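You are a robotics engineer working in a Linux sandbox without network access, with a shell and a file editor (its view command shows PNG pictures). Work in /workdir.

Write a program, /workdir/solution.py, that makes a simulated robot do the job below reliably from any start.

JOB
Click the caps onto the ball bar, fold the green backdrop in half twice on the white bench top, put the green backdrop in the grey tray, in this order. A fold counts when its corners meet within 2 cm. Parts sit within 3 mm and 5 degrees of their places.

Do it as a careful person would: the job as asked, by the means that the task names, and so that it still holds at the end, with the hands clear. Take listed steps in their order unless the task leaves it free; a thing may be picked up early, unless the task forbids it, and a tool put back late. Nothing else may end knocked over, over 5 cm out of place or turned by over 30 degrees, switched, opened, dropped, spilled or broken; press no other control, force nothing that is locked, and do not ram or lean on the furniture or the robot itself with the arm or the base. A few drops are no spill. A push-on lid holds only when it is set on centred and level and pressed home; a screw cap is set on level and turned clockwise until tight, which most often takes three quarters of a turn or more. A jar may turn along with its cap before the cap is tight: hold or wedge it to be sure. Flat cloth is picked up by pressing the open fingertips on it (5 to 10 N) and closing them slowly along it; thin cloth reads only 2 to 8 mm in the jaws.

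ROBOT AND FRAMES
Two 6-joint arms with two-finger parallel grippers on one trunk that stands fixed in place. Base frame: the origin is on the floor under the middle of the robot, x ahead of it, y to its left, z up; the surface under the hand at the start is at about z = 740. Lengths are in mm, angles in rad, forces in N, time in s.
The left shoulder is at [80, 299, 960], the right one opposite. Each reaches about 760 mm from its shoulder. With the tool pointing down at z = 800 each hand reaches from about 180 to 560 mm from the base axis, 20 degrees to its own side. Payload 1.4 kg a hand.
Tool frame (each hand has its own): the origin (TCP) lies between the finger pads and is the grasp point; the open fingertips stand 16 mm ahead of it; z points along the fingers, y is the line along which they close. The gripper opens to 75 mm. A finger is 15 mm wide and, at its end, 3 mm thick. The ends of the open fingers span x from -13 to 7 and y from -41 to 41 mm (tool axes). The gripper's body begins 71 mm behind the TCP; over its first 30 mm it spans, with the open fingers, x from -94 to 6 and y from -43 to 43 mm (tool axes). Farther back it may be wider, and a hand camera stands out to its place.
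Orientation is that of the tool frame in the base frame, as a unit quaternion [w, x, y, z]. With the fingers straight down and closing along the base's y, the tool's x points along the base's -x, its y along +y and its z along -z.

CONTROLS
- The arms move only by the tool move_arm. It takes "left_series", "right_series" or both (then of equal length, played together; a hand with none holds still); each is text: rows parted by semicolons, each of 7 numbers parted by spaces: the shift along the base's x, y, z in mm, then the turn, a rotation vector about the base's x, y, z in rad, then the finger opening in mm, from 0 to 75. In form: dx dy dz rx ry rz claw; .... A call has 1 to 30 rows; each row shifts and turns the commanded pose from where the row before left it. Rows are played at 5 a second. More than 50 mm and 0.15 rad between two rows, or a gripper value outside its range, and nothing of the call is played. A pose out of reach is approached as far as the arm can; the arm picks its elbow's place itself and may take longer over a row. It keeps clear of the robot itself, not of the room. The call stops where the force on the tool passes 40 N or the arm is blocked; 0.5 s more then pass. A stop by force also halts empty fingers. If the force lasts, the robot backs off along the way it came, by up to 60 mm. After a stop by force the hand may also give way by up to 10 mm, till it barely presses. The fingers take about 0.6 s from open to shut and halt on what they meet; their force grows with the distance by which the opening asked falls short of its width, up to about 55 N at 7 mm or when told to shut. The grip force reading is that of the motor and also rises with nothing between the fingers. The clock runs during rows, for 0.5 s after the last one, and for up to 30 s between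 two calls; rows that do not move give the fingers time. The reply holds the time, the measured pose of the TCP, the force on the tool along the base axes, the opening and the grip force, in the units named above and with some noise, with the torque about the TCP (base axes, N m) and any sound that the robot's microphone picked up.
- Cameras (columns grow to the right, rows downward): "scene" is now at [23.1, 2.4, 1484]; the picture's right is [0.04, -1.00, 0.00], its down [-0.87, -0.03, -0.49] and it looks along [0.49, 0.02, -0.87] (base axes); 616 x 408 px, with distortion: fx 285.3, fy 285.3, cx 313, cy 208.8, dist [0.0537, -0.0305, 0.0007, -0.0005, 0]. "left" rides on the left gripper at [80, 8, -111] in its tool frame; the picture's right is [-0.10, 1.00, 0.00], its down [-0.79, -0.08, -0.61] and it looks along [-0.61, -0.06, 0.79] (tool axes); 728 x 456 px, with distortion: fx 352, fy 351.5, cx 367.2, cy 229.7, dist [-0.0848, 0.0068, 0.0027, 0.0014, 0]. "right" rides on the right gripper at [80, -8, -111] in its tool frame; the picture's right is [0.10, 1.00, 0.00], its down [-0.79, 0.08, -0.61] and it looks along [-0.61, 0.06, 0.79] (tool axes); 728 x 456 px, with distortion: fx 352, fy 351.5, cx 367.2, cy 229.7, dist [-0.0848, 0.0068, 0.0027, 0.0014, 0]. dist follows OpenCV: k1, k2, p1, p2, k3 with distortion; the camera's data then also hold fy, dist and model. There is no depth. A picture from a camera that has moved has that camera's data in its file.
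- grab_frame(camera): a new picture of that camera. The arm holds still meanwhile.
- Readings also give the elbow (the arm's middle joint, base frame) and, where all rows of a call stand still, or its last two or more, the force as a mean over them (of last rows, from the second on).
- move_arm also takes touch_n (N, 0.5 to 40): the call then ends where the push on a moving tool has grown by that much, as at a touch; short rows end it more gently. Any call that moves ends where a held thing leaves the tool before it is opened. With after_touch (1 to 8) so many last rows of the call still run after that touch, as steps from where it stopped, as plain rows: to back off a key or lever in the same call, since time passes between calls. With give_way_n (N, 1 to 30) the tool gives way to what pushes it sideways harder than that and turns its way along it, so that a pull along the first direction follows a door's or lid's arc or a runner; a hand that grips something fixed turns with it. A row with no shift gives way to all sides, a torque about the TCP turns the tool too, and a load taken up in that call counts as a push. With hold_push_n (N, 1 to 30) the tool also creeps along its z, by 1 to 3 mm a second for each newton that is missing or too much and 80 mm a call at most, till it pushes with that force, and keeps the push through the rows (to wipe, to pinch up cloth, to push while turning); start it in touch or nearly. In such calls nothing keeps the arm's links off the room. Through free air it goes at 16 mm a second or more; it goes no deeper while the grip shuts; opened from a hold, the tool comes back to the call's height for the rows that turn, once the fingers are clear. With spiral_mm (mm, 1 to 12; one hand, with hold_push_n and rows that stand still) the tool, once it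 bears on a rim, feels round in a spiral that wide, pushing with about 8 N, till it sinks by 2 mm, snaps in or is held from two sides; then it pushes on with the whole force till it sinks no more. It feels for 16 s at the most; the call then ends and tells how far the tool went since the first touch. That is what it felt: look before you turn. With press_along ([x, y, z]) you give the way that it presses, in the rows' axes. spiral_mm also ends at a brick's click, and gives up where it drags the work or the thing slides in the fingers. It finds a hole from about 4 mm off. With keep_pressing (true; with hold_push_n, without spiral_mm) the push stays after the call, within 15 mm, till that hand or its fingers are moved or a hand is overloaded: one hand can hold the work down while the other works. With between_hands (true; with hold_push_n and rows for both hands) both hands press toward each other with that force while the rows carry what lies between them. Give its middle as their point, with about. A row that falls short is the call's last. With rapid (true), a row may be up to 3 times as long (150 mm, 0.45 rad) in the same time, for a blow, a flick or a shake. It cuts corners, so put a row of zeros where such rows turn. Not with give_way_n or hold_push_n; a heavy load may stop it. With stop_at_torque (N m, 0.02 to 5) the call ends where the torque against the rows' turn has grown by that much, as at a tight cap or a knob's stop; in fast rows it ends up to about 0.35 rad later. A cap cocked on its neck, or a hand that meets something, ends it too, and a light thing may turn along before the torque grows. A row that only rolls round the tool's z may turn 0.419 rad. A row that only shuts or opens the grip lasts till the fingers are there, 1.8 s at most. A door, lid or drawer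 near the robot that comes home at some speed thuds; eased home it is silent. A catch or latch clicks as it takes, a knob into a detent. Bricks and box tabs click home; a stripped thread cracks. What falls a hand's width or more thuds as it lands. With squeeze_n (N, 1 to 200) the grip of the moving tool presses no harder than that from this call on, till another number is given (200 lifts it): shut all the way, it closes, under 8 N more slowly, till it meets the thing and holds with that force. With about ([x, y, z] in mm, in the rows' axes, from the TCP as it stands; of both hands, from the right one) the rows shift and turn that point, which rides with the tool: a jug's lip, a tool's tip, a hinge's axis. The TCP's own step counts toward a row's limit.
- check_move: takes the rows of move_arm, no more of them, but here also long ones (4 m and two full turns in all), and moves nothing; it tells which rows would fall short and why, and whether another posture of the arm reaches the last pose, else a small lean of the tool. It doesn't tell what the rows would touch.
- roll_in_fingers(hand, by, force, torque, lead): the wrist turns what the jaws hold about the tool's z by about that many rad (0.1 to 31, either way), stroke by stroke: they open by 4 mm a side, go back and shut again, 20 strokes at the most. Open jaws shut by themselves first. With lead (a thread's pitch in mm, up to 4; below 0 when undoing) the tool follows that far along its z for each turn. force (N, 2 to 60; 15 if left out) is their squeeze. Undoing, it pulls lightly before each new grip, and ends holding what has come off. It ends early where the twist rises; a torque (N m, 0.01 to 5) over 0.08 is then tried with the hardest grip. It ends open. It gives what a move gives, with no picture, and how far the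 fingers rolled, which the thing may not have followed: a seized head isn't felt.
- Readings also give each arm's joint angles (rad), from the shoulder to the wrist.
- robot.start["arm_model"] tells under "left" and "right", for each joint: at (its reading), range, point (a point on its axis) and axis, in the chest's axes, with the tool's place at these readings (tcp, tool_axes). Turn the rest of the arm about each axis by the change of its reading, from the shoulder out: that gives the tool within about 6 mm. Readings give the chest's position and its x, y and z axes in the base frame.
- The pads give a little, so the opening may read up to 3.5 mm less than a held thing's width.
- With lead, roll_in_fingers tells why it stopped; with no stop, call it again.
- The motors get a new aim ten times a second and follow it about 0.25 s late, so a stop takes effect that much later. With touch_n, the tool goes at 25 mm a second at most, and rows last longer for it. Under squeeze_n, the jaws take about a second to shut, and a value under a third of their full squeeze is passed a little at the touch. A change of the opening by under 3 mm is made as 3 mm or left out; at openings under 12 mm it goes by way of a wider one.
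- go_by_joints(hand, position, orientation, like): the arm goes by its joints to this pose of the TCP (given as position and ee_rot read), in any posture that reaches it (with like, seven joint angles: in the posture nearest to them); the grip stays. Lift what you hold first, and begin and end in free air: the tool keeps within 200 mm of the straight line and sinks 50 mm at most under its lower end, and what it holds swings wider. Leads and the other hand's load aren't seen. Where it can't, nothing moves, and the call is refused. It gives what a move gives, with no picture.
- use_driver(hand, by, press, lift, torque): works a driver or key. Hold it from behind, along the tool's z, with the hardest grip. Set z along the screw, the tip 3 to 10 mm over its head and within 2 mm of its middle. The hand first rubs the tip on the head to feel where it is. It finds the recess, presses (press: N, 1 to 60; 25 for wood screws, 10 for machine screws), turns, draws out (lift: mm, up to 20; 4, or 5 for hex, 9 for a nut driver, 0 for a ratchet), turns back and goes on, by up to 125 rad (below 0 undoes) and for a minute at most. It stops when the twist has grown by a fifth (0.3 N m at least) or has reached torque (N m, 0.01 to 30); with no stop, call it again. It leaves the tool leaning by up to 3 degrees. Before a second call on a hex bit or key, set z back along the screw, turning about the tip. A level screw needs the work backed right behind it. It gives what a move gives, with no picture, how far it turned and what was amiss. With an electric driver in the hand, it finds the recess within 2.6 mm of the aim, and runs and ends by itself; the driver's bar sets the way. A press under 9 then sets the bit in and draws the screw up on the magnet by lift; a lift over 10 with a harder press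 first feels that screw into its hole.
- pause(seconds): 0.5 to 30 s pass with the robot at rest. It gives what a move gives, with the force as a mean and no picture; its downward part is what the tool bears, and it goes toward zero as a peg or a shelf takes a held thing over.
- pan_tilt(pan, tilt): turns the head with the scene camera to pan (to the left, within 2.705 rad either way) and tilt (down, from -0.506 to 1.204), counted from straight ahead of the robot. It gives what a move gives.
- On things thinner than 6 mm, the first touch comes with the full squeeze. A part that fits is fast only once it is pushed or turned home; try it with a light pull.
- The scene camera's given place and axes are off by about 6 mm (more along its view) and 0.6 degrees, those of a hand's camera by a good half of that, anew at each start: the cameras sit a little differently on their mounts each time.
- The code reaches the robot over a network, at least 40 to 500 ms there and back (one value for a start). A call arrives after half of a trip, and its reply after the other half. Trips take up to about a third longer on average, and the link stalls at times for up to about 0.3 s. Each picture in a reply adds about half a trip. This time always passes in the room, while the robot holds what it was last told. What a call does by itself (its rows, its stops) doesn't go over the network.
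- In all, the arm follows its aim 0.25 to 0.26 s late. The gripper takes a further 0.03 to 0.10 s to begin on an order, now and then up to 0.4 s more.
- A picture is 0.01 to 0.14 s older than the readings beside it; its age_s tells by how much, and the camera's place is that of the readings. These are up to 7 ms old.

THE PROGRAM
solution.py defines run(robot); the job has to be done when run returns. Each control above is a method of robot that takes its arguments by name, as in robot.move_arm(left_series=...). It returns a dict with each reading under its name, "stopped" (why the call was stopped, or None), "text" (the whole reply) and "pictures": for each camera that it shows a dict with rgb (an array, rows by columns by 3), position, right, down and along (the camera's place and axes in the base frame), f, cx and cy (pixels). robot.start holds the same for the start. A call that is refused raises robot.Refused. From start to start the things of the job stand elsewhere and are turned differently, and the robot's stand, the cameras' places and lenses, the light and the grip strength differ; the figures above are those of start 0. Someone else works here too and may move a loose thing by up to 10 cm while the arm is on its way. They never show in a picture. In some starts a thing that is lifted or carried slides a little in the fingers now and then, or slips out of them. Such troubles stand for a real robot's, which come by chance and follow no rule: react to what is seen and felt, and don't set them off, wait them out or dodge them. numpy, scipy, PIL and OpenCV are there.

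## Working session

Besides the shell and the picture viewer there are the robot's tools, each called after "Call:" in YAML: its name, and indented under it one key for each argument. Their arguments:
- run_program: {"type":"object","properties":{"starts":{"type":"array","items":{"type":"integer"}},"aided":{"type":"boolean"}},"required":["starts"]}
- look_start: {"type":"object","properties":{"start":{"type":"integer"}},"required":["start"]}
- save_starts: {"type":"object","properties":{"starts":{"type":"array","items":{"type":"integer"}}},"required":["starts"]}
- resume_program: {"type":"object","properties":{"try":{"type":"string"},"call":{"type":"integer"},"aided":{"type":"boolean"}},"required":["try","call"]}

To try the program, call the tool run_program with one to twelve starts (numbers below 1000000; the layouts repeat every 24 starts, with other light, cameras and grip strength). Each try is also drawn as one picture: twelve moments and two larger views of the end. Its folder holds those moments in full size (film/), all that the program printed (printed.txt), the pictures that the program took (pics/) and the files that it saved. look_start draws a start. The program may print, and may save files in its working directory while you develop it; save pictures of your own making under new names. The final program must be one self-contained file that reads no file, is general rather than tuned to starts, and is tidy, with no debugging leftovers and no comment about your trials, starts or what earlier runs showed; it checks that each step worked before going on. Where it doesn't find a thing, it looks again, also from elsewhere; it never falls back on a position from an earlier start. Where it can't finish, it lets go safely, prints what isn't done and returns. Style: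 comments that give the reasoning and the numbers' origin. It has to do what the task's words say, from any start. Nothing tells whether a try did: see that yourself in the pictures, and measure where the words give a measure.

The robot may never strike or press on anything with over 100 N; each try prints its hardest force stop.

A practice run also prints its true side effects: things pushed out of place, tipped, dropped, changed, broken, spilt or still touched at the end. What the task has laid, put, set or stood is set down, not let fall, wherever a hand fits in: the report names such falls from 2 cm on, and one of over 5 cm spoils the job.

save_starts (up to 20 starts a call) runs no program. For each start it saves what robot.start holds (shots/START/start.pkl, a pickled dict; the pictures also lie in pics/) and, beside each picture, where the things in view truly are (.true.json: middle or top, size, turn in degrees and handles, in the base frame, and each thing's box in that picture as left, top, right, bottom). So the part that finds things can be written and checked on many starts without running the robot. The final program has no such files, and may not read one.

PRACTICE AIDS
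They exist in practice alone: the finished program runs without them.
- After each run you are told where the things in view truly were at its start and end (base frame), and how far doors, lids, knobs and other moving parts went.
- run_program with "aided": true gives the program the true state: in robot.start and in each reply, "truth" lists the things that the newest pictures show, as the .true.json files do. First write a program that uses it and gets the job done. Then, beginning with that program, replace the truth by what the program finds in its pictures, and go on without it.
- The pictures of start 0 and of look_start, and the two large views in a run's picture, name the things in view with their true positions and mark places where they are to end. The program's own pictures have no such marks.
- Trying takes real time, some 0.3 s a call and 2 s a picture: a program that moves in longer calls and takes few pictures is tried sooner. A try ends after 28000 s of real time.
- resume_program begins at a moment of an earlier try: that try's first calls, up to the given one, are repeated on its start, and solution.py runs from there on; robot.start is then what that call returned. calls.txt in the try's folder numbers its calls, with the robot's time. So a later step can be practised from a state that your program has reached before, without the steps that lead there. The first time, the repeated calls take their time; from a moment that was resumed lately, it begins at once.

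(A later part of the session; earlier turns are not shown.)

```bash
cd /workdir; python3 sum.py 207; for s in runs/207_start*/; do echo $s; grep RES $s/log.txt; done
```

```text
96: F1x9[-27,10,2][0,13,2] L0 b40.8x2 w8.6 | F1x9[-27,9,2][0,14,2] L0 b40.9x1 w2.7 | 2,8,4 2,5,2 -27,11,2=29/29 | b55.2 w7.8 | -19,18,5 -17,12,3 -25,8,2=26/31
97: F1x3[2,-3,2][1,1,1] L0 b40.4x5 w5.8 | -4,-3,9 -2,3,5 1,-4,2=10/19 | b53.4 w8.3 | 11,-13,8 5,1,5 1,-3,2=18/30
98: F1x2[1,-8,2][-10,-1,2] L4 b40.7x2 w3.6 | -3,-3,8 -7,8,6 0,-8,2=17/22 | b54.6 w6.4 | 30,-17,4 28,-7,3 15,-11,0=34/37
99: F1x2[0,-3,2][0,2,2] L8 b40.1x3 w5.9 | -3,-4,8 -3,0,7 0,-3,2=9/17 | b55.5 w8.4 | 58,-26,2 52,-10,-7 41,0,-7=63/42
100: F1x2[-1,-2,2][0,2,2] L0 b39.5x2 w4.2 | 4,-7,8 2,-1,5 0,-3,2=11/17 | b55.4 w5.9 | 10,-14,6 4,-1,5 1,-3,3=18/30
101: F1x2[1,-3,2][1,1,1] L0 b40.7x2 w6.3 | -1,-6,8 -1,0,5 0,-3,2=10/17 | b54.9 w8.6 | 11,-26,2 -3,-4,3 -16,-1,2=36/43
102: F1x2[-1,-2,2][1,2,1] L0 b40.7x1 w5.9 | REPLY 189.4 ['stopped in row 6 (right hand): the force on the tool pas | STOPPED stopped in row 6 (right hand): the force on the tool passed it | 2,-3,11 2,0,5 -1,-3,2=11/18 | b54.3 w8.6 | 2,-16,7 -1,-2,6 4,-7,3=17/35
104: F1x6[16,-5,1][-1,-1,2] L0 b40.8x2 w4.2 | 22,-4,7 15,12,1 18,-9,1=23/23 | b53.5 w8.2 | 15,2,7 12,14,5 2,-1,1=19/38
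105: F1x2[0,-2,2][0,2,1] L0 b40.1x1 w6.2 | 0,-4,11 0,-3,7 0,-2,2=11/17 | b55.5 w3.4 | REPLY 366.3 ["right hand out of reach, approached as far as the arm ca | STOPPED a pose was out of reach | 24,-17,7 20,-6,5 5,-4,3=30/48
107: F1x2[0,-2,2][1,2,1] L0 b39.9x1 w5.8 | 0,-4,8 0,0,5 -1,-3,2=8/17 | b53.7 w7.6 | 3,-9,7 -3,6,6 4,-1,3=16/38
114: REPLY 120.6 ['right hand out of reach, approached as far as the arm ca | F1x2[1,-2,2][4,4,1] L12 b40.4x4 w3.8 | -4,-4,7 -4,-1,4 0,-2,2=9/17 | b52.5 w5.1 | 63,-36,4 62,-25,3 51,-19,0=72/39
118: F1x3[4,-5,2][0,0,2] L0 b40.1x3 w4.1 | 7,6,7 6,12,3 3,-5,2=17/20 | b54.2 w8.5 | -9,20,4 -9,26,2 -1,3,2=27/32
runs/207_start100/
  RES T50(-6) [-8, 4] D [2, 0, 0, -1] MAX 9 end 75 lean 11
  RES T65 infeasible [10, 10, 10, -22, 2, 5, 5, 10]
  RES T65(-16) [46, 13] D [-61, -20, -15, -1] MAX 20 end 84 lean 5
  RES T35(-13) [-11, 23] D [-2, 0, -2, -13] MAX 17 end 82 lean 6
runs/207_start101/
  RES T65(-18) [-6, 0] D [-9, -5, -7, 0] MAX 17 end 68 lean 8
  RES T35(-21) [38, 53] D [-57, -58, -52, -58] MAX 20 end 70 lean 8
  RES T50(-27) [29, 56] D [-55, -57, -55, -48] MAX 36 end 63 lean 8
runs/207_start102/
  RES T35(-9) [-3, 3] D [-5, -2, -3, 1] MAX 11 end 65 lean 7
  RES T50(-20) [-27, 22] D [5, 5, 0, -16] MAX 23 end 50 lean 7
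  RES T65(-13) [-17, 3] D [1, 4, 3, -2] MAX 17 end 53 lean 6
runs/207_start104/
  RES T65(4) [-4, 22] D [8, 3, 5, -3] MAX 21 end 51 lean 7
  RES T35(1) [8, 22] D [-7, -7, -6, -1] MAX 22 end 61 lean 7
  RES T50(0) [3, 19] D [-3, -3, -6, -4] MAX 19 end 69 lean 7
runs/207_start105/
  RES T35(-13) [-6, 0] D [-6, -4, -1, 1] MAX 15 end 71 lean 6
  RES T50(-21) [-29, 33] D [9, 7, 1, -20] MAX 24 end 74 lean 7
  RES T65(-19) [-30, 41] D [12, 11, 3, -18] MAX 30 end 67 lean 15
runs/207_start107/
  RES T65(-1) [-6, 0] D [5, 1, 0, 2] MAX 7 end 54 lean 6
  RES T35(-10) [-5, 19] D [-4, -7, -2, -5] MAX 18 end 64 lean 5
  RES T50(-8) [-2, 13] D [-7, -6, -5, -11] MAX 15 end 60 lean 5
runs/207_start114/
  RES T35 infeasible [3, 8, 5, 0, 7, 3, 4, 10]
  RES T35(-24) [-8, 0] D [-15, -13, -11, 4] MAX 24 end 80 lean 20
  RES T50 infeasible [3, 8, 8, -59, -12, 4, 8, 10]
  RES T50(-44) [25, 20] D [-66, -65, -60, 54] MAX 84 end 84 lean 20
  RES T65 infeasible [3, 8, 2, -119, -75, -38, -28, 10]
  RES T65(-31) [75, 16] D [-105, -95, -87, 50] MAX 72 end 82 lean 20
runs/207_start118/
  RES T50 infeasible [10, 10, 4, -16, 4, 4, 3, 4]
  RES T50(6) [7, 6] D [-1, 1, 0, 2] MAX 17 end 59 lean 14
  RES T65 infeasible [10, 10, 3, -79, -40, -4, -4, 4]
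  RES T65(14) [19, -12] D [-5, 9, -4, 5] MAX 23 end 61 lean 14
  RES T35(18) [24, -30] D [-6, 4, -7, 18] MAX 27 end 53 lean 16
runs/207_start96/
  RES T35(3) [9, 1] D [-5, -7, -4, -1] MAX 28 end 54 lean 5
  RES T50(14) [24, -11] D [-9, -6, 9, -3] MAX 22 end 49 lean 5
  RES T65(20) [16, -2] D [4, 4, 17, -17] MAX 27 end 44 lean 6
runs/207_start97/
  RES T50(-9) [-3, -3] D [-6, -1, 0, 3] MAX 12 end 81 lean 5
  RES T65(-9) [-7, 11] D [-2, -3, -2, -4] MAX 13 end 68 lean 5
  RES T35(-13) [-12, 10] D [-1, -2, -1, 1] MAX 18 end 82 lean 5
runs/207_start98/
  RES T65 infeasible [10, 10, 6, -46, 6, 3, 4, 10]
  RES T65(-6) [-4, -3] D [-2, -4, -2, -1] MAX 16 end 61 lean 14
  RES T35(-16) [-1, 20] D [-15, -17, -23, -1] MAX 25 end 67 lean 17
  RES T50(-20) [5, 31] D [-26, -24, -26, -3] MAX 35 end 57 lean 22
runs/207_start99/
  RES T35(-20) [-5, -2] D [-15, -8, -1, 0] MAX 21 end 88 lean 15
  RES T50 infeasible [2, 10, 2, -6, 3, 5, 7, 10]
  RES T50(-23) [8, 3] D [-30, -25, -22, 53] MAX 60 end 84 lean 10
  RES T65 infeasible [2, 10, 6, -67, -35, 2, 2, 10]
  RES T65(-27) [-25, 49] D [1, 9, 10, 9] MAX 63 end 81 lean 10
```

```bash
cd /workdir; cat src/e_cloth.py
```

```text
# --------------------------------------------------------------------------------------
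# Handling cloth. It is limp, slides easily on the bench but not on itself, and keeps a
# crease wherever it has been pinched; so no pinch is made at a corner that has to lie flat.
# --------------------------------------------------------------------------------------

DEPTH, WIDTH = 308.0, 388.0  # of the open cloth, pulled flat
ONE_LAYER, TWO_LAYERS = 0.8, 2.4  # the jaws read 1.4 to 2 mm on one pinched layer, 3 or more on two
EASY = 10.0  # an ease that is as good as any more
FOLD_HAND = "right"  # makes the second fold, and is the only one that reaches the tray


def on_tips(points, axes, opening=8.0):
    """The pose that has the middle of the fingertips over a point, and their lowest corner at its height."""
    lowest = (grid((-7, 7), (-opening / 2, opening / 2), [16]) @ axes[2]).min()
    return points - np.r_[16 * axes[:2, 2], lowest], axes


def rate_poses(rig, hand, options, opening):
    """For each option, a list of poses, the ease of the hardest of them. A stretched arm
    cannot press evenly, so the last 15 mm of its reach do not count."""
    poses = tuple(np.array([pose[i] for option in options for pose in option]) for i in (0, 1))
    ease = rig.room.ease(hand, shifted(poses, 6 * UP), opening)
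    spare = rig.calibration.motor_angles(hand, poses)[1]
    return np.minimum(np.minimum(ease, spare - 15), EASY).reshape(len(options), -1).min(1)


def easiest(rig, hand, options, opening):
    """The first of the options that is about as easy as any."""
    return options[(rate_poses(rig, hand, options, opening) - 0.1 * np.arange(len(options))).argmax()]


def room_round(room, corners):
    """How far an outline on the bench stays from other things."""
    border = np.linspace(corners, np.roll(corners, -1, 0), 12).reshape(-1, 3)
    return room.distance(raised(border, BENCH_Z + 10)).min()


def press(rig, poses, opening, force, hover=11):
    """Sets the fingertips down at {hand: pose} and leans on them. Gives the poses at the heights reached."""
    rig.lines({hand: [shifted(pose, (hover + z) * UP) for z in (7, 3, 0)] for hand, pose in poses.items()}, 15, opening)
    for hand, pose in poses.items():
        rig.settle(hand, shifted(pose, hover * UP), tries=3)
    rows = {}
    for hand, pose in poses.items():
        arm = rig.arms[hand]
        rows[hand] = [arm.step_to(arm.angles(shifted(pose, share * hover * UP)), opening) for share in (0.65, 0.3, 0)]
        rows[hand] += [arm.step_to(arm.goal, opening, arm.give(-share * force * UP)) for share in (0.5, 1, 1)]
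    rig.play(rows)
    for h, p in poses.items(): P("  press", h, rig.arms[h].pose[0] - p[0], turn_between(p[1], rig.arms[h].pose[1]) / DEG, rig.arms[h].force[2])  #DEV
    return {hand: shifted(pose, (rig.arms[hand].pose[0][2] - pose[0][2]) * UP) for hand, pose in poses.items()}


def lift_off(rig, hands, opening=None):
    """Lets go of the cloth, if an opening is given, and lifts the hands from it."""
    if opening is not None:
        rig.grip({hand: opening for hand in hands}, rows=1)
    rig.lines({hand: [shifted(rig.arms[hand].target, z * UP) for z in (15, 70)] for hand in hands}, 15)


def shut_slowly(rig, hands, opening):
    """Shuts pressed-down fingers 8 mm at a time, so that the cloth between them rises in a ridge."""
    commands = {hand: inverse(hand, *rig.arms[hand].told)[0] for hand in hands}
    for width in [*np.arange(opening - 8, 14, -8), 0]:
        try:
            rig.grip({hand: width for hand in hands}, rows=1)
        except Stopped:  # the ridge giving way feels to the robot as if a held thing had left it
            rig.play({hand: [rig.arms[hand].rows_to(commands[hand], width)] for hand in hands})


class Hook:
    """A grasp at an edge: one fingertip pins the cloth `bite` mm in, and the other comes along the
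    bench from `gap` mm off the edge and pushes the cloth up between them."""

    def __init__(self, edge, inward, lean, bite, gap, thickness, most_tilt):
        self.pin, self.inward, self.lean = edge + bite * inward, inward, lean
        self.bite, self.opening, self.thickness, self.most_tilt = bite, bite + gap, thickness, most_tilt

    def pose(self, width=None):
        """The hand tilts as it shuts, so that one fingertip stays on the cloth and the other on the bench."""
        width = max(self.opening if width is None else width, 4)
        tilt = min(np.arctan(self.thickness / (width + 3)), self.most_tilt)
        axes = turn(tilt * np.cross(self.inward, UP)) @ tool_axes((heading(self.inward) - np.pi / 4) % np.pi - np.pi / 4, self.lean)
        return on_tips(self.pin - width / 2 * np.cos(tilt) * self.inward - UP, axes, width)

    def set_down(self, rig, force, within):
        """Presses the fingertips down, and again while the hand's camera shows the bite to be
        off by more than `within` mm. False if it does not show the edge between the fingers."""
        arm, aim = rig.arms[FOLD_HAND], self.pose()
        along = np.outer(np.arange(-30, 31, 2), np.cross(self.inward, UP))
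        for tries_left in range(4, -1, -1):
            self.sink = press(rig, {FOLD_HAND: aim}, self.opening, force)[FOLD_HAND][0] - aim[0]
            edge = self.pin - self.bite * self.inward + self.sink + 2 * UP + along
            found, good = find_border(rig.look(FOLD_HAND), edge, self.inward, 25)
            if good.sum() < 8:
                return False
            self.pin = self.pin + np.median((found - edge[good, :2]) @ self.inward[:2]) * self.inward
            self.miss = (arm.pose[0] - self.pose()[0]) @ self.inward
            P("  bite", self.bite + self.miss, good.sum())  #DEV
            if abs(self.miss) < within + 0.1 * (4 - tries_left) or not tries_left:
                return True
            rig.line(FOLD_HAND, shifted(aim, 14 * UP))
            aim = shifted(aim, -0.7 * self.miss * self.inward)

    def shut(self, rig, force):
        """Shuts the fingers while the hand follows them, a row ahead as it lags. Gives the pose reached."""
        arm = rig.arms[FOLD_HAND]
        widths = [*np.arange(self.opening - 4, 11, -4), 0, 0]
        for _ in range(3):
            push = arm.give(self.inward - force * UP)
            try:
                rig.play({FOLD_HAND: [arm.step_to(arm.angles(shifted(self.pose(width - 4), self.sink)), width, push) for width in widths]})
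                break
            except Stopped:
                widths = [0, 0]
        return shifted(self.pose(0), self.sink)


def holds_cloth(rig, hands, least=ONE_LAYER):
    return all(rig.arms[hand].width > least for hand in hands)


def carry(rig, ways, step):
    """Takes the held cloth along {hand: poses}; raises Stopped if it has left a hand."""
    rig.lines(ways, step)
    if not holds_cloth(rig, ways):
        raise Stopped("the cloth has slipped out")


# --------------------------------------------------------------------------------------
# The first fold. Both hands pinch the middles of the two sides and lift; the halves then
# hang together with their corners met, and are laid down trailing away from the robot.
# --------------------------------------------------------------------------------------

PINCH_OPENING, PINCH_INSET = 40.0, 14.0
PINCH_TILTS = np.array([0, 6, 12]) * DEG  # fingers tilted inward reach farther
# The fingertips' way, as (distance beyond the fold's final line, height, forward lean): up till
# the cloth hangs free beyond its final end, then down a ramp that draws the end into its place.
DRAPE = [(169, 154, 22), (202, 174, 26), (198, 155, 26), (115, 128, 22), (40, 36, 25), (15, 8, 35)]
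LAST_LEANS = np.array([35, 27, 19])  # the more lean, the flatter the fold is left; near its base an arm has less


def side_pinch(hand, corners, tilt):
    yaw = frame_of(corners)[2]
    spot = from_frame([*corners[[0, 3] if hand == "left" else [1, 2], :2].mean(0), yaw], [0, -SIDE[hand] * PINCH_INSET, CLOTH_Z])
    return on_tips(spot, tool_axes(yaw - SIDE[hand] * np.pi / 2, tilt), PINCH_OPENING)


def drape_poses(hand, fold, span, tilt, last_lean, way=DRAPE):
    """`fold` is the frame at the middle of the fold's final line."""
    return [on_tips(from_frame(fold, [x, SIDE[hand] * span / 2, CLOTH_Z + z]),
                    tool_axes(fold[2] - SIDE[hand] * np.pi / 2, tilt, SIDE[hand] * (lean if z > 50 else min(lean, last_lean)) * DEG), 0)
            for x, z, lean in way]


def draw_spots(corners):
    """Where each hand presses to draw the open cloth nearer."""
    frame = frame_of(corners)
    return {hand: from_frame(frame, [22 - size_of(corners)[0] / 2, 140 * s, CLOTH_Z]) for hand, s in SIDE.items()}


def plan_pinch(rig, corners):
    """Where the open cloth should lie to be pinched (None if it can stay), and each hand's tilt."""
    room, frame = rig.room, frame_of(corners)
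    moves = [(pull, pull * slant, share) for pull in np.arange(25, 151, 12.5) for slant in (-0.3, 0, 0.3) for share in (0, 0.5, 1)]
    places = [from_frame(frame + [-pull, aside, -share * np.clip(frame[2], -pull / 300, pull / 300)], in_frame(frame, corners))
              for pull, aside, share in moves]
    least = min(room_round(room, corners), 15)
    places = [corners] + [place for place in places if room_round(room, place) >= least
                          and room.inside_bench(np.array(list(draw_spots(place).values()))).min() > 12]
    ratings = {hand: rate_poses(rig, hand, [[side_pinch(hand, place, tilt)] for place in places for tilt in PINCH_TILTS],
                                PINCH_OPENING).reshape(len(places), -1) - 10 * PINCH_TILTS for hand in SIDE}
    effort = np.array([np.linalg.norm(place - corners, axis=1).max() for place in places])
    best = (np.min([r.max(1) for r in ratings.values()], 0) - 0.01 * effort - 2.5 * (effort > 0)).argmax()
    P("  pinch plan", frame / [1, 1, DEG], frame_of(places[best]) / [1, 1, DEG], *[r[i] for i in {0, best} for r in ratings.values()])  #DEV
    return places[best] if best else None, {hand: PINCH_TILTS[ratings[hand][best].argmax()] for hand in SIDE}


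def draw_near(rig, corners, place):
    """Slides the open cloth to a place under two shut hands; pulled by its near edge, it stays flat."""
    ways = {}
    for hand, s in SIDE.items():
        ways[hand] = easiest(rig, hand, [[on_tips(draw_spots(c)[hand], tool_axes(frame_of(c)[2] - s * yaw * DEG, lean * DEG))
                                          for c in (corners, place)] for lean in (0, 15) for yaw in (45, 90, 0)], 0)
        rig.travel(hand, shifted(ways[hand][0], 60 * UP), 0)
    if not all(lies_at(rig.look(hand), corners) for hand in SIDE):
        return
    pressed = press(rig, {hand: way[0] for hand, way in ways.items()}, 0, 6)
    rows = {hand: [] for hand in SIDE}
    for share in [*np.linspace(0, 1, int(np.abs(place - corners).max() / 5) + 2), 1]:
        for hand, arm in rig.arms.items():
            pose = shifted(blend(*ways[hand], share), pressed[hand][0] - ways[hand][0][0])
            rows[hand].append(arm.step_to(arm.angles(pose), 0, arm.give(-6 * UP)))
    rig.play(rows)
    lift_off(rig, SIDE)


def plan_strip(rig, corners, span, tilts):
    """Each hand's way to lay the strip down where it suits both folds best, and the strip's heading."""
    room, middle = rig.room, frame_of(corners)
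    folds = grid(np.arange(270, 440, 12), middle[1] + np.arange(-90, 91, 10), np.arange(-16, 9, 4) * DEG)
    strips = [rectangle([*from_frame(fold, [DEPTH / 4, 0, 0])[:2], fold[2]], DEPTH / 2, WIDTH) for fold in folds]
    free = np.array([min(room_round(room, strip) - 15, room.inside_bench(strip).min()) for strip in strips])
    some = np.argsort(-np.minimum(free, 18) + 0.01 * np.abs(folds[:, 0] - 330))[:min(300, max((free > 0).sum(), 10))]
    leans = {hand: np.array([rate_poses(rig, hand, [drape_poses(hand, folds[k], span, tilts[hand], lean, DRAPE[1::4]) for k in some], 0)
                             - 0.4 * (LAST_LEANS[0] - lean) for lean in LAST_LEANS]) for hand in SIDE}
    ratings = [leans[hand].max(0) for hand in SIDE]
    ratings.append(np.max([rate_poses(rig, FOLD_HAND, [second_fold_poses(room, strips[k], lean)[0] for k in some], 20) - 30 * lean
                           for lean in END_LEANS], 0))
    ratings.append(np.minimum(free[some] / 1.8, EASY))
    cost = 0.01 * np.abs(folds[some, 1] - middle[1]) + 0.005 * np.abs(folds[some, 0] - 330) + 2 * np.abs(folds[some, 2])
    best = (np.min(ratings, 0) + 0.2 * np.sum(ratings, 0) - cost).argmax()
    fold = folds[some[best]]
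    P("  strip plan", fold / [1, 1, DEG], np.array(ratings)[:, best], len(some), [LAST_LEANS[leans[h][:, best].argmax()].item() for h in SIDE])  #DEV
    return {hand: drape_poses(hand, fold, span, tilts[hand], LAST_LEANS[leans[hand][:, best].argmax()]) for hand in SIDE}, fold[2]


def fingertips(arm):
    return arm.pose[0] + 16 * arm.pose[1][:, 2]


def off_middle(rig, corners):
    """For each hand, how far the middle of its side lies beyond its fingertips, as its own camera
    sees it; infinite where that does not see both the near and the far edge."""
    misses = {}
    for hand, ends in (("left", [0, 3]), ("right", [1, 2])):
        tips = fingertips(rig.arms[hand])
        found, seen = fit_outline(rig.look(hand), corners, 16, tips[2])
        misses[hand] = (found[ends].mean(0) - tips) @ level(frame_of(corners)[2]) if {NEAR, FAR} <= seen else np.inf
        P("  middle", hand, round(misses[hand], 1), round(np.linalg.norm(np.diff(found[ends], axis=0)), 1))  #DEV
    return misses


def pinch_sides(rig, corners, tilts, fussy):
    """Pinches the middles of the cloth's sides. A ridge that rises off the middle would leave the
    corners twice as far apart, so the hands check it before and after. True if both hold."""
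    aims, ahead = {hand: side_pinch(hand, corners, tilts[hand]) for hand in SIDE}, level(frame_of(corners)[2])
    for tries_left in (2, 1, 0):
        press(rig, aims, PINCH_OPENING, 11, hover=9)
        misses = off_middle(rig, corners)
        if np.isinf(list(misses.values())).any():
            if fussy or not all(lies_at(rig.look(hand), corners) for hand in SIDE):
                return lift_off(rig, SIDE)
            break
        if np.abs(list(misses.values())).max() < 2.5 or not tries_left:
            break
        rig.lines({hand: [shifted(aim, 14 * UP)] for hand, aim in aims.items()})
        aims = {hand: shifted(aim, 0.7 * misses[hand] * ahead) for hand, aim in aims.items()}
    shut_slowly(rig, SIDE, PINCH_OPENING)
    st(rig, "  pinched")  #DEV
    gathered = corners + np.outer([1, 1, -1, -1], 14 * ahead)  # the ridge takes up 28 mm
    if holds_cloth(rig, SIDE) and (not fussy or np.abs(list(off_middle(rig, gathered).values())).max() < 4):
        return True
    return lift_off(rig, SIDE, PINCH_OPENING)


def fold_once(rig, corners, fussy):
    calibration = rig.calibration
    place, tilts = plan_pinch(rig, corners)
    if place is not None:
        return draw_near(rig, corners, place)
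    for hand in SIDE:
        rig.travel(hand, shifted(side_pinch(hand, corners, tilts[hand]), 70 * UP), PINCH_OPENING)
    views = [rig.look(hand) for hand in SIDE]
    seen = [calibration.see_cloth(view) for view in views]
    corners = raised(calibration.cloth)
    P("  hover", seen, [getattr(v, "cloth_fit", 0) for v in views], [lies_at(v, corners) for v in views], off(rig, corners))  #DEV
    if not (any(seen) and all(lies_at(view, corners) for view in views)):
        return  # it has been moved
    if not pinch_sides(rig, corners, tilts, fussy):
        return
    # The hands also take up any wrinkle: sagging, the cloth would drag on the bench.
    span = np.linalg.norm(fingertips(rig.arms["left"]) - fingertips(rig.arms["right"])) + np.clip(WIDTH - size_of(corners)[1], 0, 12) - 2
    carry(rig, {hand: [shifted(rig.arms[hand].target, 30 * UP)] for hand in SIDE}, 15)
    ways, yaw = plan_strip(rig, corners, span, tilts)
    carry(rig, {hand: way[:2] for hand, way in ways.items()}, 20)
    rig.note(rig.robot.pause(seconds=1))  # for the swinging to die down
    st(rig, "  hang"); rig.look("scene"); meet(rig, f"  span{span:.0f}")  #DEV
    for part, step in ((slice(2, 4), 10), (slice(4, 5), 20), (slice(5, 6), 10)):
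        carry(rig, {hand: way[part] for hand, way in ways.items()}, step)
    rig.grip({hand: 30 for hand in SIDE}, rows=1)
    rig.lines({hand: [shifted(way[-1], z * UP - 25 * level(yaw)) for z in (25, 90)] for hand, way in ways.items()})


# --------------------------------------------------------------------------------------
# The second fold. One hand takes the strip's right end and lays it onto the left end.
# --------------------------------------------------------------------------------------

END_BITE, END_GAP = 40.3, 9.7
END_INSET = 72.0  # from the far edge; nearer to the corners, the crease would bend them up
END_LEANS = np.array([0, 4, 8, 12]) * DEG  # upright is best, but leaning forward reaches farther
SLIDE = 115.0  # by how much the strip follows the hand as its end is lifted
# The fold forms where the hanging end meets the bench when it swings over, and does not roll
# on after that. This height of the fingertips then puts the fold in the strip's middle.
TURN_HEIGHT = 197.0
# The fingertips' way from there, as (distance past their final place, height, lean to the left).
LAY = [(-125, TURN_HEIGHT - 25, 3), (-30, 45, 10), (15, 14, 12)]
AIM_X = 4.0


def far_frame(corners, k):
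    """The frame at a far corner of an outline, with the far side along its y."""
    return np.r_[corners[k][:2], heading(corners[3] - corners[2]) - np.pi / 2]


def end_hook(corners, lean):
    edge = corners[2] + END_INSET * unit(corners[1] - corners[2])
    return Hook(edge, level(far_frame(corners, 2)[2] + np.pi / 2), lean, END_BITE, END_GAP, 2.0, 6 * DEG)


def lay_pose(end, y, z, side, lean):
    """`end` is the far_frame at the strip's left end."""
    return on_tips(from_frame(end, [AIM_X - END_INSET, y - END_BITE, CLOTH_Z + z]), tool_axes(end[2], lean, side * DEG))


def second_fold_poses(room, strip, lean, share=1.0):
    """The hardest poses of the second fold, and how far the hand draws the strip toward the tray:
    this share of what it may. The fold stays 50 mm off the rim, to leave room for a finger."""
    gap = in_frame(room.tray, (strip[[0, 3]] + strip[[1, 2]]) / 2)[:, 1].min() - TRAY_HALF[1]
    draw = share * np.clip(gap - SLIDE - 80, 0, 120)
    end = far_frame(strip - (SLIDE + draw) * unit(strip[3] - strip[2]), 3)
    return [end_hook(strip, lean).pose(), lay_pose(end, *LAY[0], lean + 6 * DEG), lay_pose(end, *LAY[-1], lean + 6 * DEG)], draw


def least_lean(rig, pose_for, lean):
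    """Of the poses that lean forward at least this much, the most upright one that is in reach."""
    poses = [pose_for(lean + more) for more in np.arange(0, 30, 2) * DEG]
    return poses[(np.minimum(rate_poses(rig, FOLD_HAND, [[pose] for pose in poses], 20), 2) - 0.01 * np.arange(len(poses))).argmax()]


def look_at_sides(rig, corners, doubt, sides):
    """The outline as the folding hand's camera sees it, or else the scene camera; None unless these sides show."""
    for camera in (FOLD_HAND, "scene"):
        view = rig.look(camera)
        found, seen = fit_outline(view, corners, doubt)
        P("  sides", camera, seen, (found - corners)[:, :2].ravel(), off(rig, found))  #DEV
        if sides <= seen:
            return found
    return None


def fold_again(rig, corners):
    # The hanging end turns with the fingers, so their lean is kept as even as the arm's reach allows.
    plans = [(lean, *second_fold_poses(rig.room, corners, lean, share)) for lean in END_LEANS for share in (0.25, 0.5, 0.75, 1)]
    ratings = rate_poses(rig, FOLD_HAND, [poses for _, poses, _ in plans], 20)
    lean, _, draw = plans[(np.minimum(ratings, 7) - 0.1 * np.arange(len(plans))).argmax()]
    rig.travel(FOLD_HAND, shifted(end_hook(corners, lean + 3 * DEG).pose(), 80 * UP), END_BITE + END_GAP)
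    corners = look_at_sides(rig, corners, 20, {RIGHT, FAR})
    if corners is None:
        return
    hook, yaw = end_hook(corners, lean), far_frame(corners, 2)[2]
    if not hook.set_down(rig, 13, 0.7):
        return lift_off(rig, [FOLD_HAND])
    pose = hook.shut(rig, 13)
    rig.line(FOLD_HAND, shifted(pose, 30 * UP))
    rig.look(FOLD_HAND); meet(rig, f"  hooked L{lean / DEG:.0f} draw{draw:.0f} r{ratings.max():.0f} miss{hook.miss:.1f} w{rig.arms[FOLD_HAND].width}")  #DEV
    if not holds_cloth(rig, [FOLD_HAND], TWO_LAYERS) or rig.arms[FOLD_HAND].width > 7:
        rig.line(FOLD_HAND, shifted(pose, 8 * UP))
        return lift_off(rig, [FOLD_HAND], hook.opening)
    tips = raised(hook.pin) - draw * hook.inward
    carry(rig, {FOLD_HAND: [least_lean(rig, lambda a: on_tips(tips + TURN_HEIGHT * UP, tool_axes(yaw, a)), lean + 3 * DEG)]}, 20)
    flat = corners - (SLIDE + draw) * hook.inward  # only the strip's left end still lies flat
    flat[1:3] = flat[[0, 3]] - 150 * hook.inward
    flat = look_at_sides(rig, flat, 45, {LEFT, FAR})
    if flat is None:
        raise Stopped("the strip's other end is not to be seen")
    end = far_frame(flat, 3)
    x, y, _ = in_frame(end, tips)
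    meet(rig, f"  turn x{x + END_INSET:.0f} y{y:.0f} rot{(end[2] - yaw) / DEG:.0f}")  #DEV
    way = [least_lean(rig, lambda a: lay_pose(end, *step, a), lean + more * DEG)
           for step, more in zip([(y + END_BITE, TURN_HEIGHT, 0), *LAY], (3, 6, 6, 6))]
    carry(rig, {FOLD_HAND: way}, 12)
    rig.look(FOLD_HAND); meet(rig, f"  down {[round(np.arcsin(p[1][0, 2]) / DEG) for p in way]}")  #DEV
    rig.grip({FOLD_HAND: 24}, rows=1)
    left = level(end[2] + np.pi / 2)
    rig.line(FOLD_HAND, *(shifted(way[-1], z * UP + y * left) for y, z in ((8, 10), (24, 25))), step=8)
    lift_off(rig, [FOLD_HAND])


# The grasp leaves the flap's end turned back. It is stroked out toward the far corner, then twice
# toward the near one: (the pin's distance from the far edge and from the open end, the stroke's slant).
STROKES = [(25, 78, 0), (59, 105, 45), (99, 65, 45)]


def stroke(rig, corners, depth, back, slant):
    """Strokes the packet flat: one finger pins it, and the other sweeps away from it as the grip opens."""
    arm, end = rig.arms[FOLD_HAND], far_frame(corners, 3)
    yaw = end[2] + slant * DEG

    def poses(lean):
        axes = turn(3 * DEG * level(yaw)) @ tool_axes(yaw, lean)  # the sweeping finger rides a little higher
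        pin = on_tips(from_frame(end, [-depth, -back, corners[3][2] + 5]), axes)
        return [shifted(pin, axes[:, 1] * width / 2) for width in (4, OPEN)]

    leans = np.arange(0, 42, 3) * DEG
    shut, spread = poses(leans[(rate_poses(rig, FOLD_HAND, [poses(lean) for lean in leans], OPEN) - leans).argmax()])
    rig.travel(FOLD_HAND, shifted(shut, 50 * UP), 0)
    sink = press(rig, {FOLD_HAND: shut}, 0, 5, hover=14)[FOLD_HAND][0] - shut[0]
    push = arm.give(-5 * UP)
    rig.play({FOLD_HAND: [arm.step_to(arm.angles(shifted(blend(shut, spread, (width - 4) / (OPEN - 4)), sink)), width, push)
                          for width in (*np.arange(12, OPEN, 5), OPEN - 1)]})
    lift_off(rig, [FOLD_HAND])


# --------------------------------------------------------------------------------------
# Into the tray. The packet is taken by its second fold, which holds all its layers, and
# carried hanging free: drawn over the rim, it would shear and take the light tray along.
# --------------------------------------------------------------------------------------

FOLD_BITE, FOLD_GAP, FOLD_LEAN = 54.0, 11.0, 5 * DEG
ALL_LAYERS = 6.8  # the jaws read 7 to 10 mm on the whole packet doubled, and less if its lowest layer is left out
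LANE = -20.0  # the packet's x in the tray's frame: a little to the near side, for the arm's reach


def track_tray(rig, view):
    """Notes where a view shows the tray. True if it does."""
    room = rig.room
    # Until it has been seen, the tray is sought at the other end of the work place from the bar.
    found = find_tray(view, from_frame(room.frame, [30, -630, 0]) if room.tray is None else room.tray)
    P("  tray", view.camera, found is not None and found / [1, 1, DEG], view.tray_fit)  #DEV
    room.tray = room.tray if found is None else found
    return found is not None


def in_tray(room, view, corners):
    """Whether all of an outline is seen through the tray's opening."""
    eye = view.pose[0]
    at_rim = eye + (corners - eye) * (eye[2] - TRAY_RIM) / (eye[2] - CLOTH_Z)
    return (np.abs(in_frame(room.tray, at_rim)[:, :2]) < TRAY_HALF + 10).all()


def fold_hook(room, corners):
    edge = (corners[1] + corners[2]) / 2
    floor = TRAY_FLOOR - BENCH_Z if in_frame(room.tray, edge)[1] < TRAY_HALF[1] else 0
    return Hook(edge + floor * UP, level(frame_of(corners)[2] + np.pi / 2), FOLD_LEAN, FOLD_BITE, FOLD_GAP, 4.7, 12 * DEG)


def stow(rig, corners, least):
    room, opening = rig.room, FOLD_BITE + FOLD_GAP
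    rig.travel(FOLD_HAND, shifted(fold_hook(room, corners).pose(), 80 * UP), opening)
    corners = look_at_sides(rig, corners, 20, {RIGHT})
    if corners is None:
        return
    hook = fold_hook(room, corners)
    if not hook.set_down(rig, 14, 2):
        return lift_off(rig, [FOLD_HAND])
    hook.shut(rig, 14)
    rig.look(FOLD_HAND); meet(rig, f"  slung w{rig.arms[FOLD_HAND].width}")  #DEV
    if not holds_cloth(rig, [FOLD_HAND], least):
        return lift_off(rig, [FOLD_HAND], opening)

    def pose(x, y, z, yaw=room.tray[2]):
        return least_lean(rig, lambda lean: on_tips(from_frame(room.tray, [x, y, CLOTH_Z + z]), tool_axes(yaw, lean)), FOLD_LEAN)

    x, y, _ = in_frame(room.tray, hook.pin)
    length = WIDTH / 2 - FOLD_BITE
    droop = np.hypot(length, DEPTH / 4)  # the corners hang lowest
    rise = [pose(x, y - back, z, frame_of(corners)[2]) for back, z in ((3, 20), (15, 110), (25, droop + 32))]
    carry(rig, {FOLD_HAND: [*rise, pose(LANE, 108, droop + 32)]}, 15)
    rig.note(rig.robot.pause(seconds=1))  # for the swinging to die down
    rig.look(FOLD_HAND); meet(rig, f"  Thang {[round(np.arcsin(p[1][0, 2]) / DEG) for p in rise]}")  #DEV
    # The open end touches down near the left wall and trails, until it lies at about y = 85.
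    ramp = [(104, droop - 8), (55, length - 15), (110 - length, 45), (88 - length, 14)]
    carry(rig, {FOLD_HAND: [pose(LANE, y, z) for y, z in ramp]}, 10)
    rig.look(FOLD_HAND); meet(rig, f"  Tdown {round(np.arcsin(rig.arms[FOLD_HAND].target[1][0, 2]) / DEG)}")  #DEV
    lift_off(rig, [FOLD_HAND], 26)


# --------------------------------------------------------------------------------------
# The cloth's part of the job
# --------------------------------------------------------------------------------------

def survey_cloth(rig):
    """Finds the tray and the cloth with the scene camera: the view, the cloth's outline and how well it is filled."""
    rig.go_home(*SIDE)
    for pan, tilt in HEAD_TURNS:
        rig.turn_head(pan, tilt)
        view = rig.look("scene")
        track_bar(rig, view)
        found = find_cloth(view, rig.room.inside_bench)
        if (track_tray(rig, view) or rig.room.tray is not None) and found is not None:
            return view, fit_outline(view, found[0], 12)[0], found[1]
    raise Failure("the backdrop or the tray was not found")


def count_folds(corners, fill):
    """How often the cloth is folded in half, going by its outline; None if it has some other shape."""
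    for folds, size in enumerate([(DEPTH, WIDTH), (DEPTH / 2, WIDTH), (DEPTH / 2, WIDTH / 2)]):
        if fill > 0.8 and np.abs(size_of(corners) - size).max() < 35:
            return folds
    return None


def calibrate_on_cloth(rig):
    """Calibrates the right arm, and ties it to the left one, on the open cloth's corners."""
    for hand, count in (("left", 3), ("right", 7)):
        target = from_frame(frame_of(raised(rig.calibration.cloth)), [-30, 90 * SIDE[hand], CLOTH_Z])
        done = calibrate(rig, hand, target, rig.calibration.see_cloth, count, (270, 340), 1.6)
        rig.go_home(hand)
        if not done:
            return False
    return True


def fold_and_stow(rig, done):
    """Does whatever the look of the cloth calls for, until it lies in the tray; notes its progress in `done`."""
    calibrated, strokes, stows = False, [], 0
    for turn_number in range(24):
        try:
            view, corners, fill = survey_cloth(rig)
            folds = count_folds(corners, fill)
            P("survey", rig.reply["time"], folds, frame_of(corners) / [1, 1, DEG], size_of(corners), round(fill, 2)); meet(rig, f"  true{len(strokes)}")  #DEV
            dump(rig, f"state{turn_number}.pkl", calibrated=calibrated)  #DEV
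            if folds == 0:
                rig.calibration.set_landmark("cloth", corners[:, :2], 6.0)
                rig.calibration.see_cloth(view)
                calibrated = calibrated or calibrate_on_cloth(rig)
                if calibrated:
                    fold_once(rig, raised(rig.calibration.cloth), turn_number < 4)
            elif folds == 1:
                strokes = list(STROKES)
                fold_again(rig, corners)
            elif folds is None:
                raise Failure("the backdrop is rumpled")
            elif strokes:
                stroke(rig, corners, *strokes.pop(0))
            else:
                done.add("fold")
                P("  where", in_frame(rig.room.tray, corners)[:, :2].round().ravel())  #DEV
                if in_tray(rig.room, view, corners):
                    return done.add("stow")
                stows += 1
                stow(rig, corners, ALL_LAYERS if stows < 3 else ONE_LAYER)
        except Stopped as stop:
            P("STOPPED", stop)  #DEV
            let_go(rig)
    raise Failure("the backdrop would not keep its shape")
```

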